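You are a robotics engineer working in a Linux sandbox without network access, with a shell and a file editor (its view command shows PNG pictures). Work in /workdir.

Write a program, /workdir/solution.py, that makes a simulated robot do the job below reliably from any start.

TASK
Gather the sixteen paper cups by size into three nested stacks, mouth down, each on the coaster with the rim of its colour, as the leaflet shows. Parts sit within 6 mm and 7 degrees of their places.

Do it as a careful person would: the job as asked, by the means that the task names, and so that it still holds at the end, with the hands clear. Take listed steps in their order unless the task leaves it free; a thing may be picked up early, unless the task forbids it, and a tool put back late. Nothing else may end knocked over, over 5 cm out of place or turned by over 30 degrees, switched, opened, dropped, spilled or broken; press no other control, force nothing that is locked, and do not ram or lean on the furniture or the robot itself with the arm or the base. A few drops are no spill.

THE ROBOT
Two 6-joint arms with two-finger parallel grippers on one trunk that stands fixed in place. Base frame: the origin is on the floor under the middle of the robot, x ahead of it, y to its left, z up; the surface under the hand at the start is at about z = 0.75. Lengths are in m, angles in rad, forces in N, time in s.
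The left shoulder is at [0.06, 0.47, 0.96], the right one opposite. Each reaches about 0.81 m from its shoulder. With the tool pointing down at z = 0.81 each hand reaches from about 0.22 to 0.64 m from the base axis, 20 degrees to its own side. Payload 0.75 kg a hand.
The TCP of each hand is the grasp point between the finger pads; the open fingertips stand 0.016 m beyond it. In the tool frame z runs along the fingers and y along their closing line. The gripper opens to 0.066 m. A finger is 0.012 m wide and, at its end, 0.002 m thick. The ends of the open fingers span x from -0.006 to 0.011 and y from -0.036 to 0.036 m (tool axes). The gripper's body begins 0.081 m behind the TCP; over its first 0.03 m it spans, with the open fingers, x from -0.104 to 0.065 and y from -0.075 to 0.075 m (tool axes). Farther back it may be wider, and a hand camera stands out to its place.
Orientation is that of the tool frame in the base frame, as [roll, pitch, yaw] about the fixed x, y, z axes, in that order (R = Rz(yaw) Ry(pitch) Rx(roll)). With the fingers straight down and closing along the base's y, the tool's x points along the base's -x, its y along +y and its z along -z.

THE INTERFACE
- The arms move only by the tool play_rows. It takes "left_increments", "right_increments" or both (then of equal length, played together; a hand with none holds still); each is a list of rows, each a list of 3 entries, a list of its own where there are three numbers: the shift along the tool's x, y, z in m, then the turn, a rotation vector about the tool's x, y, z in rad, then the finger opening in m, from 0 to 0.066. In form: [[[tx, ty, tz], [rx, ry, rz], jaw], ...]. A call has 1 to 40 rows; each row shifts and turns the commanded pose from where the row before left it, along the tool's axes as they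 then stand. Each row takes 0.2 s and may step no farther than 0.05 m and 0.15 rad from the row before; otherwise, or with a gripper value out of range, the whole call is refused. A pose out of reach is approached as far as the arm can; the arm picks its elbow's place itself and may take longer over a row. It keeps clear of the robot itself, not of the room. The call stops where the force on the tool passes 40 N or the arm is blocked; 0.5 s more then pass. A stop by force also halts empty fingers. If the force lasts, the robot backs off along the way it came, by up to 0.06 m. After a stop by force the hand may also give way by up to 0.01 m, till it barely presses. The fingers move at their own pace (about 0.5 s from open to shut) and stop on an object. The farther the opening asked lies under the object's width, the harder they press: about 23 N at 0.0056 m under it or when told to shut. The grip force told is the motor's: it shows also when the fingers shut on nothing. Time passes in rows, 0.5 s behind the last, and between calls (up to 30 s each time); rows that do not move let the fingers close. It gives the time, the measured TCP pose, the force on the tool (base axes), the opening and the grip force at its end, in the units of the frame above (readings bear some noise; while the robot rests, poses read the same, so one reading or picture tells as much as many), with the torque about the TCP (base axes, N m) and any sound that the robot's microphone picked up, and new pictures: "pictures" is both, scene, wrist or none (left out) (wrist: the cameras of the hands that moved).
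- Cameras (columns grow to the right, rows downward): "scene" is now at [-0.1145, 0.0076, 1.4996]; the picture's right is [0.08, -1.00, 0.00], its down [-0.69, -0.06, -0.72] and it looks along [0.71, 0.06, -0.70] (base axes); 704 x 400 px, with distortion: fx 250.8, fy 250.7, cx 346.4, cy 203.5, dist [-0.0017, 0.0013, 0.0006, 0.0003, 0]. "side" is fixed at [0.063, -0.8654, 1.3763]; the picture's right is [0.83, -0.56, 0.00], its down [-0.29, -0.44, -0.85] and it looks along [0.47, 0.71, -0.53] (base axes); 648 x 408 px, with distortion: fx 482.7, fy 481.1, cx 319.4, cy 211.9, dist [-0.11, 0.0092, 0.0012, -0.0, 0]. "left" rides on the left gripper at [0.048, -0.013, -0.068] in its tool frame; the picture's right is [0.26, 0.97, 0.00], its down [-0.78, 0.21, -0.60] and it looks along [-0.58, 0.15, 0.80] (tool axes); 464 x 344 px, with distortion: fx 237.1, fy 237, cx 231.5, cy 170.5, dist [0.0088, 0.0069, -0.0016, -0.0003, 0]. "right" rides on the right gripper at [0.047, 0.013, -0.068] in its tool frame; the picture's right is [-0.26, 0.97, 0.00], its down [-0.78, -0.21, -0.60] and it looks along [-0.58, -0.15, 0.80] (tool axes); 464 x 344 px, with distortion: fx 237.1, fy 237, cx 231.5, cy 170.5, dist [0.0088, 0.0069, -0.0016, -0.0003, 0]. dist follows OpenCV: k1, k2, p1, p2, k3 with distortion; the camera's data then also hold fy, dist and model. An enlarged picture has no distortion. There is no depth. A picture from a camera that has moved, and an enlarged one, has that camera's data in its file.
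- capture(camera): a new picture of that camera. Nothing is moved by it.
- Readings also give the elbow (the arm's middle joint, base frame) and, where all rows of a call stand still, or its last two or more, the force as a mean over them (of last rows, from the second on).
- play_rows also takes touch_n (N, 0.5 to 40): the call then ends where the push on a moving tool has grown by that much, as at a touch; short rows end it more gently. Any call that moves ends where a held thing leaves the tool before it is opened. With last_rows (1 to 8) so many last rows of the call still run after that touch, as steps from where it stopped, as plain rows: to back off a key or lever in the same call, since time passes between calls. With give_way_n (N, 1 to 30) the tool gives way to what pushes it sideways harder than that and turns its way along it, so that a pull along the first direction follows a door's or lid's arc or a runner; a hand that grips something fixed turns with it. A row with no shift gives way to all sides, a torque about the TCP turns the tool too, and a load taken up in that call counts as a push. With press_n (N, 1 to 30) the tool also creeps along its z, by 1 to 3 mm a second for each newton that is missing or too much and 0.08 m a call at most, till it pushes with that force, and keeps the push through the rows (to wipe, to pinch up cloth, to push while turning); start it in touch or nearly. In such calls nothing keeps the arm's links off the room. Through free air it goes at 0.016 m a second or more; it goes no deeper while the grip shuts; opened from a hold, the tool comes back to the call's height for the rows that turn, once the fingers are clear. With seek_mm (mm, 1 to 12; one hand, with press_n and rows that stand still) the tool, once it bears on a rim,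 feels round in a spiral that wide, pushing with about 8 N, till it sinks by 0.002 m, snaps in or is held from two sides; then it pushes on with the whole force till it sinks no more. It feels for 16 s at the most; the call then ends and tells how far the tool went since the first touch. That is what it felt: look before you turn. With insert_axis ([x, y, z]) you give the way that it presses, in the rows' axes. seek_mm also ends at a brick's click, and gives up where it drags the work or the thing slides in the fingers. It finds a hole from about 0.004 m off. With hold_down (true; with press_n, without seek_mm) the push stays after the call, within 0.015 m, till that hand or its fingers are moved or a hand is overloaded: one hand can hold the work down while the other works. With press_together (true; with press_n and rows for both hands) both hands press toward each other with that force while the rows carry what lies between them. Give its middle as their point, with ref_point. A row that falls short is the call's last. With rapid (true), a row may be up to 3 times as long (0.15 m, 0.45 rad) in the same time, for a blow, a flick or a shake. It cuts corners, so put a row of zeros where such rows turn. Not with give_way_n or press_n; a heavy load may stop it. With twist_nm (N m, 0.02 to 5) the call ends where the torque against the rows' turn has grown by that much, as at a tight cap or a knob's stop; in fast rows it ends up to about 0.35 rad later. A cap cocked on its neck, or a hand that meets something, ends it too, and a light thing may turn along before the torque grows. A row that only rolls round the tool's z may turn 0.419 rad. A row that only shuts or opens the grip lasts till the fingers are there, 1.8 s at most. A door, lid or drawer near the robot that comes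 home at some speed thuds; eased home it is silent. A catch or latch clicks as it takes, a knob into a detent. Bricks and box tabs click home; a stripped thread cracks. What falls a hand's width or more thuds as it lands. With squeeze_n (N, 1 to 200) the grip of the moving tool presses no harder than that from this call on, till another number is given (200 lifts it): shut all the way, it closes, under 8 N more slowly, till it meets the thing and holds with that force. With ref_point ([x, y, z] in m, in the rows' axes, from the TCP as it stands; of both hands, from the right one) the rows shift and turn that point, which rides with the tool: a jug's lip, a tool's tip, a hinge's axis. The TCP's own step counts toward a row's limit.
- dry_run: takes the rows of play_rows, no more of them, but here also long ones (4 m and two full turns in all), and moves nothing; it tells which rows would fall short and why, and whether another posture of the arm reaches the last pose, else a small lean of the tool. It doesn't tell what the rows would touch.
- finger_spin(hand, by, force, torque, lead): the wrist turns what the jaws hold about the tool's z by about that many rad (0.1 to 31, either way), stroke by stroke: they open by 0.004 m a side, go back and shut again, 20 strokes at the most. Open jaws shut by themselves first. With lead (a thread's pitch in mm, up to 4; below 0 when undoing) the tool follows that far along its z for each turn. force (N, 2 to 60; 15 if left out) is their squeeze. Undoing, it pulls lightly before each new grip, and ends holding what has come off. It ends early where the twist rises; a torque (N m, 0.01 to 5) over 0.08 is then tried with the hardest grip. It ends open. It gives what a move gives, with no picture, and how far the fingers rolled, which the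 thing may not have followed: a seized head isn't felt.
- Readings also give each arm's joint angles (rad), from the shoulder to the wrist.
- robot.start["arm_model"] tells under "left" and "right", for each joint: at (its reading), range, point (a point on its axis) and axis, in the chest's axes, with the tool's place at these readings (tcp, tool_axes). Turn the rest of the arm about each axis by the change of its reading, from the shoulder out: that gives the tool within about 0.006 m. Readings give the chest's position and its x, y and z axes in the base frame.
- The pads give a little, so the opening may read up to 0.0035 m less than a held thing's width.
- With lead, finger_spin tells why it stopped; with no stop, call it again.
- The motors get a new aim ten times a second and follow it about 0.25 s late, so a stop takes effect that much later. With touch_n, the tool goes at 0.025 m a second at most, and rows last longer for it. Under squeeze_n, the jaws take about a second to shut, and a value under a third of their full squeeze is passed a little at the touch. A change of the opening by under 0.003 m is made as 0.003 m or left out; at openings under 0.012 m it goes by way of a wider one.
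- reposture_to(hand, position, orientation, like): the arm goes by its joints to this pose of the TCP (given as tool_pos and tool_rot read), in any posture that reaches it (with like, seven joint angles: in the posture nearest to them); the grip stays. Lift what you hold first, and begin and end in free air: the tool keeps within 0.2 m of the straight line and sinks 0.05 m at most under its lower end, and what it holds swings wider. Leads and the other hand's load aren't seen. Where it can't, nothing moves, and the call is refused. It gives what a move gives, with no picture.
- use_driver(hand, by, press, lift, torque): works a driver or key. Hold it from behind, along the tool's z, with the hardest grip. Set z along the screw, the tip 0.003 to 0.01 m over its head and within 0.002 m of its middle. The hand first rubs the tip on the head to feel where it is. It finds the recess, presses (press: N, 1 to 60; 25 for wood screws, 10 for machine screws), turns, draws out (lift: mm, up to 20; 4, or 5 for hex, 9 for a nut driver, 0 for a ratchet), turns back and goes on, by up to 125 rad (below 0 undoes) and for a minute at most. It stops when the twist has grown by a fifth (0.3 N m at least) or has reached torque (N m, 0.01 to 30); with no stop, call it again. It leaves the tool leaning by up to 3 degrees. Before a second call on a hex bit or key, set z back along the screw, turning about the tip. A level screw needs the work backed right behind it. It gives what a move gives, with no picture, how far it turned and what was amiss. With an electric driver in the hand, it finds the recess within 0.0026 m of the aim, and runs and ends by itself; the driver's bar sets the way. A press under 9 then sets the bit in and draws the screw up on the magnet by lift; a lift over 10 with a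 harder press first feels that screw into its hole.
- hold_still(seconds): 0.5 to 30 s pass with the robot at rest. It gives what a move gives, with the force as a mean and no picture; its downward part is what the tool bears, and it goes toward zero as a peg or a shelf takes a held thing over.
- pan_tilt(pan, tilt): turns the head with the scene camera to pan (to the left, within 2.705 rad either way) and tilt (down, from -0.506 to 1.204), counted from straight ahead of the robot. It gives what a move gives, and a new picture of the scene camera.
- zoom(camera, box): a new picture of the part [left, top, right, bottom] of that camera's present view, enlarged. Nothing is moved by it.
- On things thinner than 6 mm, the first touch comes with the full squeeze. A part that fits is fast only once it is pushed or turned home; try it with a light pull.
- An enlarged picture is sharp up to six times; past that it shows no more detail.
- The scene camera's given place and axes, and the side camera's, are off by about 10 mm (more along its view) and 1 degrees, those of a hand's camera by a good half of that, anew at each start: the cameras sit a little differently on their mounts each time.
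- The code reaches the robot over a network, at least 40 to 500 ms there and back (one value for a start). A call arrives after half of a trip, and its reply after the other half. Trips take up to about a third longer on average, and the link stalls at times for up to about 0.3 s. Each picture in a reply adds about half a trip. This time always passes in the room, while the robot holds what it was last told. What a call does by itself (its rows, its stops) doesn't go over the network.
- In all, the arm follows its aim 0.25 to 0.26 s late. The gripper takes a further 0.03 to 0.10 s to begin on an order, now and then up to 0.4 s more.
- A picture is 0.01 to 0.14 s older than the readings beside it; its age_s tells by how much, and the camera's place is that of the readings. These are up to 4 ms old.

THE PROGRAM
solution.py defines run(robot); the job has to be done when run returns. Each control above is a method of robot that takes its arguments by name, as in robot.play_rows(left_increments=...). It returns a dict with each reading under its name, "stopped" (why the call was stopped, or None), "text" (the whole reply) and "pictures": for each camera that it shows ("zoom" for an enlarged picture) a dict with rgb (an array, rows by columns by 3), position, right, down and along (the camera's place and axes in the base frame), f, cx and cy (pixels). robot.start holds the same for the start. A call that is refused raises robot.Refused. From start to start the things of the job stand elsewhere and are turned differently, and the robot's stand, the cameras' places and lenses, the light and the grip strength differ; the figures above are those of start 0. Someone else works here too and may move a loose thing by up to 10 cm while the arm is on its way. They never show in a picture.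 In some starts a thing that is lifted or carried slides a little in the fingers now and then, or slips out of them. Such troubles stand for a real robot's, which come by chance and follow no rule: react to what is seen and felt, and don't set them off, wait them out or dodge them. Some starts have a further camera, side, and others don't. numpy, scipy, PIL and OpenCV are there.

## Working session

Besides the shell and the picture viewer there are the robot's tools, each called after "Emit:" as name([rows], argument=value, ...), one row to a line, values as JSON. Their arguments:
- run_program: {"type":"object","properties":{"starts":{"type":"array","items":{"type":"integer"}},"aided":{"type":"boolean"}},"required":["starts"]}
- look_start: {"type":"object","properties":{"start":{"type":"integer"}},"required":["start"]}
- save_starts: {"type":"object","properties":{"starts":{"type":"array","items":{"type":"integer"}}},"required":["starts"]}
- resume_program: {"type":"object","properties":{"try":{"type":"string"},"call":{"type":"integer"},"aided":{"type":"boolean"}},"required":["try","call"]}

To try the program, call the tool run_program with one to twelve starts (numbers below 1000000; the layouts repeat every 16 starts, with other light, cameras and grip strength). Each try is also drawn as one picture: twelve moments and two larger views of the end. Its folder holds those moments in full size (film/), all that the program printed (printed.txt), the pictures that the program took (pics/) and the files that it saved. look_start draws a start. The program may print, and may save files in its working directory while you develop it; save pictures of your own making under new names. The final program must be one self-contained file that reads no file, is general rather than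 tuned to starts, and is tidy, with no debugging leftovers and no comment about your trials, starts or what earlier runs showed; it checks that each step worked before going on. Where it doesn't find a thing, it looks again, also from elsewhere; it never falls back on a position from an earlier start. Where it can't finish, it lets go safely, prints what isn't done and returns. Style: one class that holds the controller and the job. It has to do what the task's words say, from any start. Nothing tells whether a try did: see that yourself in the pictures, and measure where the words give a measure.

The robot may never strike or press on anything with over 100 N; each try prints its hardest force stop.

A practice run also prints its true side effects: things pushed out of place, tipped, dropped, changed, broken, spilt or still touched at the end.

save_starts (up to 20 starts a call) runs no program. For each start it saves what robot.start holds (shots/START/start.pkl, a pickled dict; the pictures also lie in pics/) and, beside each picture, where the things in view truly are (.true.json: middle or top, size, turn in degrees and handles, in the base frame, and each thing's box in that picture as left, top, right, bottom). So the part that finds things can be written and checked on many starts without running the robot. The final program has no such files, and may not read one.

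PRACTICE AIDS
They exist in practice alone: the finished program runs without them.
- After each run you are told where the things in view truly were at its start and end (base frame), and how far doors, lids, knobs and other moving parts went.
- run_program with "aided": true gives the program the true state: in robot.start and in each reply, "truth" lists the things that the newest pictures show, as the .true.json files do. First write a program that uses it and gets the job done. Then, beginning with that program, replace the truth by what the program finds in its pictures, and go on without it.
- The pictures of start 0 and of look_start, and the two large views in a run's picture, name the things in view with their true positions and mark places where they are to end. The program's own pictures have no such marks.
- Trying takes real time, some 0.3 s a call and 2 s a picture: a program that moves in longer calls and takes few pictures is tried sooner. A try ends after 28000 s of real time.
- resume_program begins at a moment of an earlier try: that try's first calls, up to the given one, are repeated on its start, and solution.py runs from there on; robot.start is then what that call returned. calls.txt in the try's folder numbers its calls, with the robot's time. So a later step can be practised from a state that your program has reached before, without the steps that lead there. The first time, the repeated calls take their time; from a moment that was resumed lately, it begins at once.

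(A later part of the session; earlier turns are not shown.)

Emit:
run_program(starts=[84,85,86,87,88,89,90,91,92,93,94,95])

```text
start 84: the program ran to its end; ended at 1910 s after 1138 calls; force stops 0; side effects: none; picture: runs/028_start84/film.png
truly, at the start (base frame, m): 
truly, at the end (base frame, m): coaster board middle [0.483, -0.025, 0.756], turned -90.0 degrees; large paper cup middle [0.484, 0.07, 0.82], turned -93.0 degrees; large paper cup middle [0.484, 0.071, 0.828], turned 57.0 degrees; large paper cup middle [0.484, 0.071, 0.836], turned -123.0 degrees; large paper cup middle [0.485, 0.07, 0.812], turned 42.0 degrees; large paper cup middle [0.484, 0.071, 0.844], turned -153.0 degrees; large paper cup middle [0.485, 0.07, 0.804], turned -139.0 degrees; medium paper cup middle [0.485, -0.028, 0.805], turned -121.0 degrees; medium paper cup middle [0.484, -0.028, 0.797], turned -47.0 degrees; medium paper cup middle [0.485, -0.028, 0.813], turned -31.0 degrees; medium paper cup middle [0.485, -0.028, 0.829], turned 40.0 degrees; medium paper cup middle [0.485, -0.028, 0.821], turned -50.0 degrees; small paper cup middle [0.484, -0.125, 0.796], turned -98.0 degrees; small paper cup middle [0.484, -0.125, 0.788], turned -54.0 degrees; small paper cup middle [0.484, -0.125, 0.812], turned -38.0 degrees; small paper cup middle [0.484, -0.125, 0.82], turned 67.0 degrees
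the right arm was stopped: stopped in row 22 (right hand): the held thing left the tool; the commanded pose is now the measured one
the right hand has lost the white cup
the left arm was stopped: stopped in row 21 (left hand): the held thing left the tool; the commanded pose is now the measured one

start 85: the program ran to its end; ended at 1942 s after 1120 calls; force stops 0; side effects: none; picture: runs/028_start85/film.png
truly, at the start (base frame, m): 
truly, at the end (base frame, m): coaster board middle [0.483, -0.125, 0.756], turned -90.0 degrees; large paper cup middle [0.483, -0.028, 0.836], turned -41.0 degrees; large paper cup middle [0.483, -0.027, 0.82], turned 4.0 degrees; large paper cup middle [0.483, -0.028, 0.844], turned -26.0 degrees; large paper cup middle [0.483, -0.028, 0.828], turned 49.0 degrees; large paper cup middle [0.483, -0.028, 0.812], turned 125.0 degrees; large paper cup middle [0.483, -0.028, 0.804], turned -144.0 degrees; medium paper cup middle [0.484, -0.128, 0.797], turned -122.0 degrees; medium paper cup middle [0.485, -0.129, 0.805], turned 13.0 degrees; medium paper cup middle [0.484, -0.129, 0.821], turned -24.0 degrees; medium paper cup middle [0.484, -0.129, 0.813], turned 88.0 degrees; medium paper cup middle [0.484, -0.129, 0.829], turned 95.0 degrees; small paper cup middle [0.483, -0.226, 0.788], turned -89.0 degrees; small paper cup middle [0.484, -0.226, 0.796], turned -14.0 degrees; small paper cup middle [0.484, -0.225, 0.812], turned 0.0 degrees; small paper cup middle [0.484, -0.225, 0.82], turned 75.0 degrees

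start 86: the program ran to its end; ended at 1495 s after 1091 calls; force stops 0; side effects: none; picture: runs/028_start86/film.png
truly, at the start (base frame, m): 
truly, at the end (base frame, m): coaster board middle [0.483, 0.025, 0.756], turned -90.0 degrees; large paper cup middle [0.483, 0.121, 0.812], turned -101.0 degrees; large paper cup middle [0.483, 0.121, 0.828], turned -47.0 degrees; large paper cup middle [0.482, 0.121, 0.844], turned -91.0 degrees; large paper cup middle [0.483, 0.12, 0.804], turned 36.0 degrees; large paper cup middle [0.482, 0.121, 0.836], turned -166.0 degrees; large paper cup middle [0.483, 0.121, 0.82], turned 58.0 degrees; medium paper cup middle [0.485, 0.02, 0.813], turned 173.0 degrees; medium paper cup middle [0.485, 0.021, 0.797], turned 45.0 degrees; medium paper cup middle [0.485, 0.02, 0.805], turned 17.0 degrees; medium paper cup middle [0.486, 0.02, 0.829], turned 44.0 degrees; medium paper cup middle [0.486, 0.02, 0.821], turned -142.0 degrees; small paper cup middle [0.486, -0.075, 0.804], turned -132.0 degrees; small paper cup middle [0.485, -0.075, 0.796], turned -57.0 degrees; small paper cup middle [0.486, -0.074, 0.812], turned -57.0 degrees; small paper cup middle [0.486, -0.075, 0.82], turned 93.0 degrees
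the right arm cannot go straight there

start 87: the program ran to its end; ended at 1635 s after 1111 calls; force stops 0; side effects: none; picture: runs/028_start87/film.png
truly, at the start (base frame, m): 
truly, at the end (base frame, m): coaster board middle [0.482, -0.126, 0.756], turned -90.0 degrees; large paper cup middle [0.482, -0.031, 0.828], turned -174.0 degrees; large paper cup middle [0.482, -0.031, 0.82], turned -24.0 degrees; large paper cup middle [0.482, -0.03, 0.844], turned 96.0 degrees; large paper cup middle [0.482, -0.031, 0.812], turned 52.0 degrees; large paper cup middle [0.482, -0.03, 0.804], turned 112.0 degrees; large paper cup middle [0.482, -0.03, 0.836], turned -159.0 degrees; medium paper cup middle [0.482, -0.131, 0.797], turned -128.0 degrees; medium paper cup middle [0.482, -0.131, 0.805], turned -23.0 degrees; medium paper cup middle [0.482, -0.131, 0.813], turned -53.0 degrees; medium paper cup middle [0.483, -0.131, 0.821], turned 98.0 degrees; medium paper cup middle [0.483, -0.131, 0.829], turned 128.0 degrees; small paper cup middle [0.483, -0.226, 0.796], turned -96.0 degrees; small paper cup middle [0.483, -0.226, 0.804], turned 9.0 degrees; small paper cup middle [0.483, -0.226, 0.812], turned -51.0 degrees; small paper cup middle [0.483, -0.226, 0.82], turned 81.0 degrees
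the right arm was stopped: stopped in row 36 (right hand): the held thing left the tool; the commanded pose is now the measured one
the right hand has lost the white cup

start 88: the program ran to its end; ended at 1790 s after 1165 calls; force stops 0; side effects: none; picture: runs/028_start88/film.png
truly, at the start (base frame, m): 
truly, at the end (base frame, m): coaster board middle [0.484, -0.125, 0.756], turned -90.0 degrees; large paper cup middle [0.485, -0.029, 0.828], turned -147.0 degrees; large paper cup middle [0.485, -0.029, 0.812], turned -9.0 degrees; large paper cup middle [0.485, -0.03, 0.844], turned 77.0 degrees; large paper cup middle [0.485, -0.029, 0.82], turned 49.0 degrees; large paper cup middle [0.485, -0.029, 0.804], turned 157.0 degrees; large paper cup middle [0.485, -0.03, 0.836], turned 77.0 degrees; medium paper cup middle [0.486, -0.129, 0.797], turned -98.0 degrees; medium paper cup middle [0.486, -0.129, 0.805], turned 4.0 degrees; medium paper cup middle [0.486, -0.129, 0.813], turned -56.0 degrees; medium paper cup middle [0.486, -0.129, 0.829], turned 93.0 degrees; medium paper cup middle [0.486, -0.129, 0.821], turned 63.0 degrees; small paper cup middle [0.486, -0.225, 0.788], turned -94.0 degrees; small paper cup middle [0.485, -0.225, 0.796], turned -18.0 degrees; small paper cup middle [0.485, -0.225, 0.812], turned -32.0 degrees; small paper cup middle [0.485, -0.225, 0.82], turned 73.0 degrees
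the white cup is not where it was

start 89: the program ran to its end; ended at 1519 s after 1095 calls; force stops 0; side effects: none; picture: runs/028_start89/film.png
truly, at the start (base frame, m): 
truly, at the end (base frame, m): coaster board middle [0.483, -0.125, 0.756], turned -90.0 degrees; large paper cup middle [0.485, -0.029, 0.836], turned -143.0 degrees; large paper cup middle [0.485, -0.029, 0.828], turned 37.0 degrees; large paper cup middle [0.485, -0.029, 0.844], turned 67.0 degrees; large paper cup middle [0.485, -0.029, 0.82], turned 52.0 degrees; large paper cup middle [0.484, -0.029, 0.812], turned 127.0 degrees; large paper cup middle [0.484, -0.029, 0.804], turned 67.0 degrees; medium paper cup middle [0.485, -0.129, 0.805], turned -103.0 degrees; medium paper cup middle [0.484, -0.129, 0.797], turned 1.0 degrees; medium paper cup middle [0.485, -0.129, 0.813], turned 2.0 degrees; medium paper cup middle [0.485, -0.129, 0.821], turned 91.0 degrees; medium paper cup middle [0.485, -0.129, 0.829], turned 16.0 degrees; small paper cup middle [0.485, -0.225, 0.788], turned -82.0 degrees; small paper cup middle [0.486, -0.225, 0.804], turned 8.0 degrees; small paper cup middle [0.485, -0.225, 0.812], turned -37.0 degrees; small paper cup middle [0.486, -0.226, 0.82], turned 83.0 degrees
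the white cup is not where it was

start 90: the program ran to its end; ended at 1510 s after 1138 calls; force stops 0; side effects: none; picture: runs/028_start90/film.png
truly, at the start (base frame, m): 
truly, at the end (base frame, m): coaster board middle [0.482, -0.126, 0.756], turned -90.0 degrees; large paper cup middle [0.482, -0.03, 0.828], turned -163.0 degrees; large paper cup middle [0.482, -0.03, 0.82], turned 47.0 degrees; large paper cup middle [0.482, -0.03, 0.844], turned -28.0 degrees; large paper cup middle [0.482, -0.03, 0.812], turned 46.0 degrees; large paper cup middle [0.482, -0.03, 0.804], turned 120.0 degrees; large paper cup middle [0.482, -0.03, 0.836], turned 107.0 degrees; medium paper cup middle [0.484, -0.13, 0.805], turned -114.0 degrees; medium paper cup middle [0.484, -0.13, 0.797], turned 21.0 degrees; medium paper cup middle [0.485, -0.13, 0.821], turned 48.0 degrees; medium paper cup middle [0.485, -0.13, 0.813], turned 77.0 degrees; medium paper cup middle [0.485, -0.13, 0.829], turned 138.0 degrees; small paper cup middle [0.483, -0.226, 0.788], turned -91.0 degrees; small paper cup middle [0.483, -0.225, 0.796], turned -2.0 degrees; small paper cup middle [0.484, -0.225, 0.812], turned -33.0 degrees; small paper cup middle [0.484, -0.225, 0.82], turned 80.0 degrees
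the white cup is not where it was

start 91: the program ran to its end; ended at 1629 s after 1133 calls; force stops 0; side effects: none; picture: runs/028_start91/film.png
truly, at the start (base frame, m): 
truly, at the end (base frame, m): coaster board middle [0.483, 0.025, 0.756], turned -90.0 degrees; large paper cup middle [0.483, 0.121, 0.812], turned -100.0 degrees; large paper cup middle [0.484, 0.121, 0.828], turned 139.0 degrees; large paper cup middle [0.484, 0.121, 0.844], turned -131.0 degrees; large paper cup middle [0.483, 0.121, 0.804], turned 35.0 degrees; large paper cup middle [0.484, 0.121, 0.836], turned 154.0 degrees; large paper cup middle [0.483, 0.121, 0.82], turned 139.0 degrees; medium paper cup middle [0.484, 0.021, 0.805], turned 179.0 degrees; medium paper cup middle [0.484, 0.021, 0.797], turned 28.0 degrees; medium paper cup middle [0.485, 0.021, 0.813], turned 10.0 degrees; medium paper cup middle [0.485, 0.021, 0.829], turned 40.0 degrees; medium paper cup middle [0.485, 0.021, 0.821], turned 100.0 degrees; small paper cup middle [0.485, -0.074, 0.804], turned -124.0 degrees; small paper cup middle [0.485, -0.074, 0.796], turned -64.0 degrees; small paper cup middle [0.486, -0.074, 0.812], turned -64.0 degrees; small paper cup middle [0.486, -0.074, 0.82], turned 86.0 degrees
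the white cup is not where it was

start 92: the program ran to its end; ended at 1785 s after 1137 calls; force stops 0; side effects: none; picture: runs/028_start92/film.png
truly, at the start (base frame, m): 
truly, at the end (base frame, m): coaster board middle [0.483, -0.026, 0.756], turned -90.0 degrees; large paper cup middle [0.483, 0.07, 0.82], turned -86.0 degrees; large paper cup middle [0.484, 0.07, 0.836], turned 110.0 degrees; large paper cup middle [0.484, 0.07, 0.844], turned 5.0 degrees; large paper cup middle [0.483, 0.07, 0.812], turned 36.0 degrees; large paper cup middle [0.484, 0.07, 0.828], turned -175.0 degrees; large paper cup middle [0.483, 0.07, 0.804], turned -157.0 degrees; medium paper cup middle [0.484, -0.029, 0.805], turned -114.0 degrees; medium paper cup middle [0.483, -0.029, 0.797], turned -25.0 degrees; medium paper cup middle [0.484, -0.029, 0.813], turned 171.0 degrees; medium paper cup middle [0.484, -0.029, 0.829], turned 66.0 degrees; medium paper cup middle [0.484, -0.029, 0.821], turned 66.0 degrees; small paper cup middle [0.482, -0.127, 0.796], turned -113.0 degrees; small paper cup middle [0.482, -0.127, 0.788], turned -36.0 degrees; small paper cup middle [0.482, -0.127, 0.812], turned -43.0 degrees; small paper cup middle [0.482, -0.127, 0.82], turned 92.0 degrees
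the left arm was stopped: stopped in row 21 (left hand): the held thing left the tool; the commanded pose is now the measured one

start 93: the program ran to its end; ended at 1613 s after 1094 calls; force stops 0; side effects: none; picture: runs/028_start93/film.png
truly, at the start (base frame, m): 
truly, at the end (base frame, m): coaster board middle [0.483, -0.025, 0.756], turned -90.0 degrees; large paper cup middle [0.485, 0.07, 0.82], turned -101.0 degrees; large paper cup middle [0.486, 0.07, 0.836], turned 93.0 degrees; large paper cup middle [0.486, 0.07, 0.844], turned -117.0 degrees; large paper cup middle [0.485, 0.07, 0.812], turned 35.0 degrees; large paper cup middle [0.485, 0.07, 0.828], turned 153.0 degrees; large paper cup middle [0.484, 0.07, 0.804], turned -114.0 degrees; medium paper cup middle [0.482, -0.029, 0.805], turned -15.0 degrees; medium paper cup middle [0.482, -0.029, 0.797], turned -31.0 degrees; medium paper cup middle [0.482, -0.029, 0.813], turned 75.0 degrees; medium paper cup middle [0.483, -0.029, 0.829], turned -44.0 degrees; medium paper cup middle [0.483, -0.029, 0.821], turned 16.0 degrees; small paper cup middle [0.484, -0.126, 0.788], turned -100.0 degrees; small paper cup middle [0.484, -0.126, 0.796], turned -10.0 degrees; small paper cup middle [0.484, -0.126, 0.812], turned -69.0 degrees; small paper cup middle [0.484, -0.126, 0.82], turned 81.0 degrees

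start 94: the program ran to its end; ended at 1404 s after 1079 calls; force stops 0; side effects: none; picture: runs/028_start94/film.png
truly, at the start (base frame, m): 
truly, at the end (base frame, m): coaster board middle [0.483, -0.125, 0.756], turned -90.0 degrees; large paper cup middle [0.487, -0.029, 0.836], turned -24.0 degrees; large paper cup middle [0.486, -0.029, 0.828], turned -38.0 degrees; large paper cup middle [0.487, -0.029, 0.844], turned 96.0 degrees; large paper cup middle [0.486, -0.029, 0.82], turned 51.0 degrees; large paper cup middle [0.486, -0.029, 0.812], turned 141.0 degrees; large paper cup middle [0.485, -0.029, 0.804], turned -157.0 degrees; medium paper cup middle [0.484, -0.129, 0.797], turned -99.0 degrees; medium paper cup middle [0.484, -0.129, 0.805], turned -9.0 degrees; medium paper cup middle [0.484, -0.129, 0.821], turned -38.0 degrees; medium paper cup middle [0.485, -0.129, 0.813], turned 52.0 degrees; medium paper cup middle [0.484, -0.129, 0.829], turned -128.0 degrees; small paper cup middle [0.484, -0.225, 0.788], turned -88.0 degrees; small paper cup middle [0.484, -0.225, 0.796], turned -13.0 degrees; small paper cup middle [0.485, -0.225, 0.812], turned 2.0 degrees; small paper cup middle [0.485, -0.225, 0.82], turned 77.0 degrees
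the white cup is not where it was

start 95: the program ran to its end; ended at 1526 s after 1150 calls; force stops 0; side effects: none; picture: runs/028_start95/film.png
truly, at the start (base frame, m): 
truly, at the end (base frame, m): coaster board middle [0.481, -0.127, 0.756], turned -90.0 degrees; large paper cup middle [0.483, -0.031, 0.828], turned -37.0 degrees; large paper cup middle [0.483, -0.031, 0.82], turned 38.0 degrees; large paper cup middle [0.483, -0.032, 0.844], turned 89.0 degrees; large paper cup middle [0.483, -0.032, 0.812], turned 53.0 degrees; large paper cup middle [0.483, -0.031, 0.804], turned 112.0 degrees; large paper cup middle [0.483, -0.032, 0.836], turned 68.0 degrees; medium paper cup middle [0.483, -0.13, 0.797], turned -101.0 degrees; medium paper cup middle [0.484, -0.13, 0.805], turned -11.0 degrees; medium paper cup middle [0.484, -0.13, 0.813], turned -71.0 degrees; medium paper cup middle [0.484, -0.13, 0.829], turned 109.0 degrees; medium paper cup middle [0.484, -0.13, 0.821], turned -131.0 degrees; small paper cup middle [0.483, -0.227, 0.788], turned -77.0 degrees; small paper cup middle [0.483, -0.227, 0.796], turned -47.0 degrees; small paper cup middle [0.484, -0.227, 0.812], turned -1.0 degrees; small paper cup middle [0.484, -0.227, 0.82], turned 74.0 degrees
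the white cup is not where it was
```

View /workdir/pics/ends_028.png

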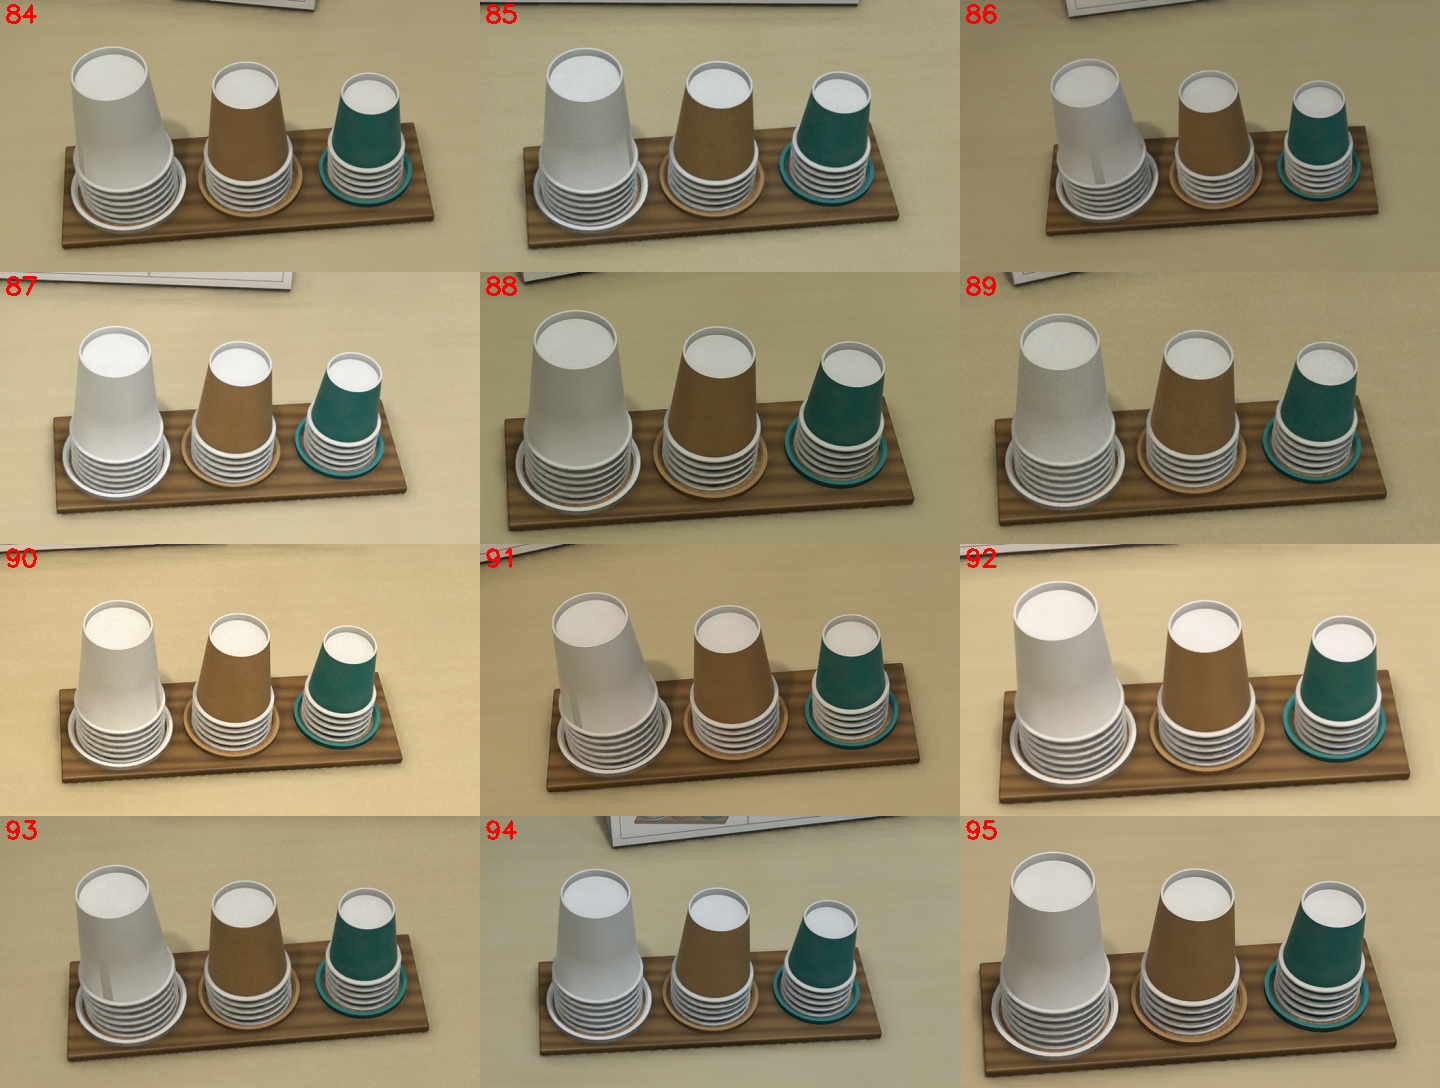

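```bash
cd /workdir; cat runs/02[78]_start*/printed.txt | sed -E 's/stopped in row [0-9]+ \([a-z ]+\): //; s/; the commanded.*//; s/(left|right)/X/; s/(white|brown|teal)/K/' | sort | uniq -c; echo slips in:; grep -l "left the tool\|has lost" runs/02[78]_start*/printed.txt; grep -c "Not done" runs/02[78]_start*/printed.txt | grep -v ":0"; grep -n "#" solution.py | grep -v "\-\-\-\-" | cut -c1-140; grep -n -i "trial\|debug\|note(\|announce\|truth\|open(" solution.py; python dev/lint.py; cmp solution.py dev/bak/final_027.py && echo unchanged
```

```text
      1 no room for the X hand
      1 the K cup has shifted on the way down
     11 the K cup is not where it was
      1 the X arm cannot go straight there
      6 the X arm was stopped: the held thing left the tool
      2 the X hand has lost the K cup
slips in:
runs/027_start76/printed.txt
runs/027_start97/printed.txt
runs/028_start84/printed.txt
runs/028_start87/printed.txt
runs/028_start92/printed.txt
14:# Cups: radius of the closed end, radius of the wall at the mouth, height, radius of the
15:# rolled lip's middle line and of its roll, and the rise of each cup that is nested on.
24:# The tray: half its length and width, its thickness, the height of the coasters' rims and of
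25:# their cork, and for each coaster its place along the tray and the radii of its rim.
33:# The hand as balls (x, y, z, radius) in the tool frame; a finger's y counts from its inner face.
44:# Grasps: the fingers close across a cup's axis, lean against it by an angle and end some way beyond it.
45:# Those that end less far beyond it, or lie nearer to the mouth, reach farther at some more risk.
46:# They may come from any side of a standing cup, but have to close nearly level on a lying one.
52:TIP = 0.016  # how far the fingertips stand beyond the TCP
53:APPROACH = 0.05  # length of the straight way to a grasp
54:LIFT = 0.05  # height of the straight way up from it
55:SQUEEZE = 4  # grip force that a paper cup bears
56:NUDGE = 0.0015  # how far a cup may be aimed off its stack, towards the coaster's middle
57:MOVE = 1.5  # risk that is put on each stop on the way to a stack
58:STEPS = 24  # most steps in one go at a stack
61:# What is not known of an arm, as spreads: where it stands (shift, turn), how its camera sits
62:# (shift, turn), and for each joint its offset, its give under load and its play.
67:# Postures from which a hand looks at the cups to learn these: the tool's place (ahead, to the arm's
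68:# own side, over the table), and how far it is swung, tilted and rolled.
unused top {'run'}
dups []
unused methods {'__init__'}
clash set()
undefined self. set()
unused Data fields {'sharp'}
unchangedgrep: warning: stray \ before -
grep: warning: stray \ before -
grep: warning: stray \ before -
```

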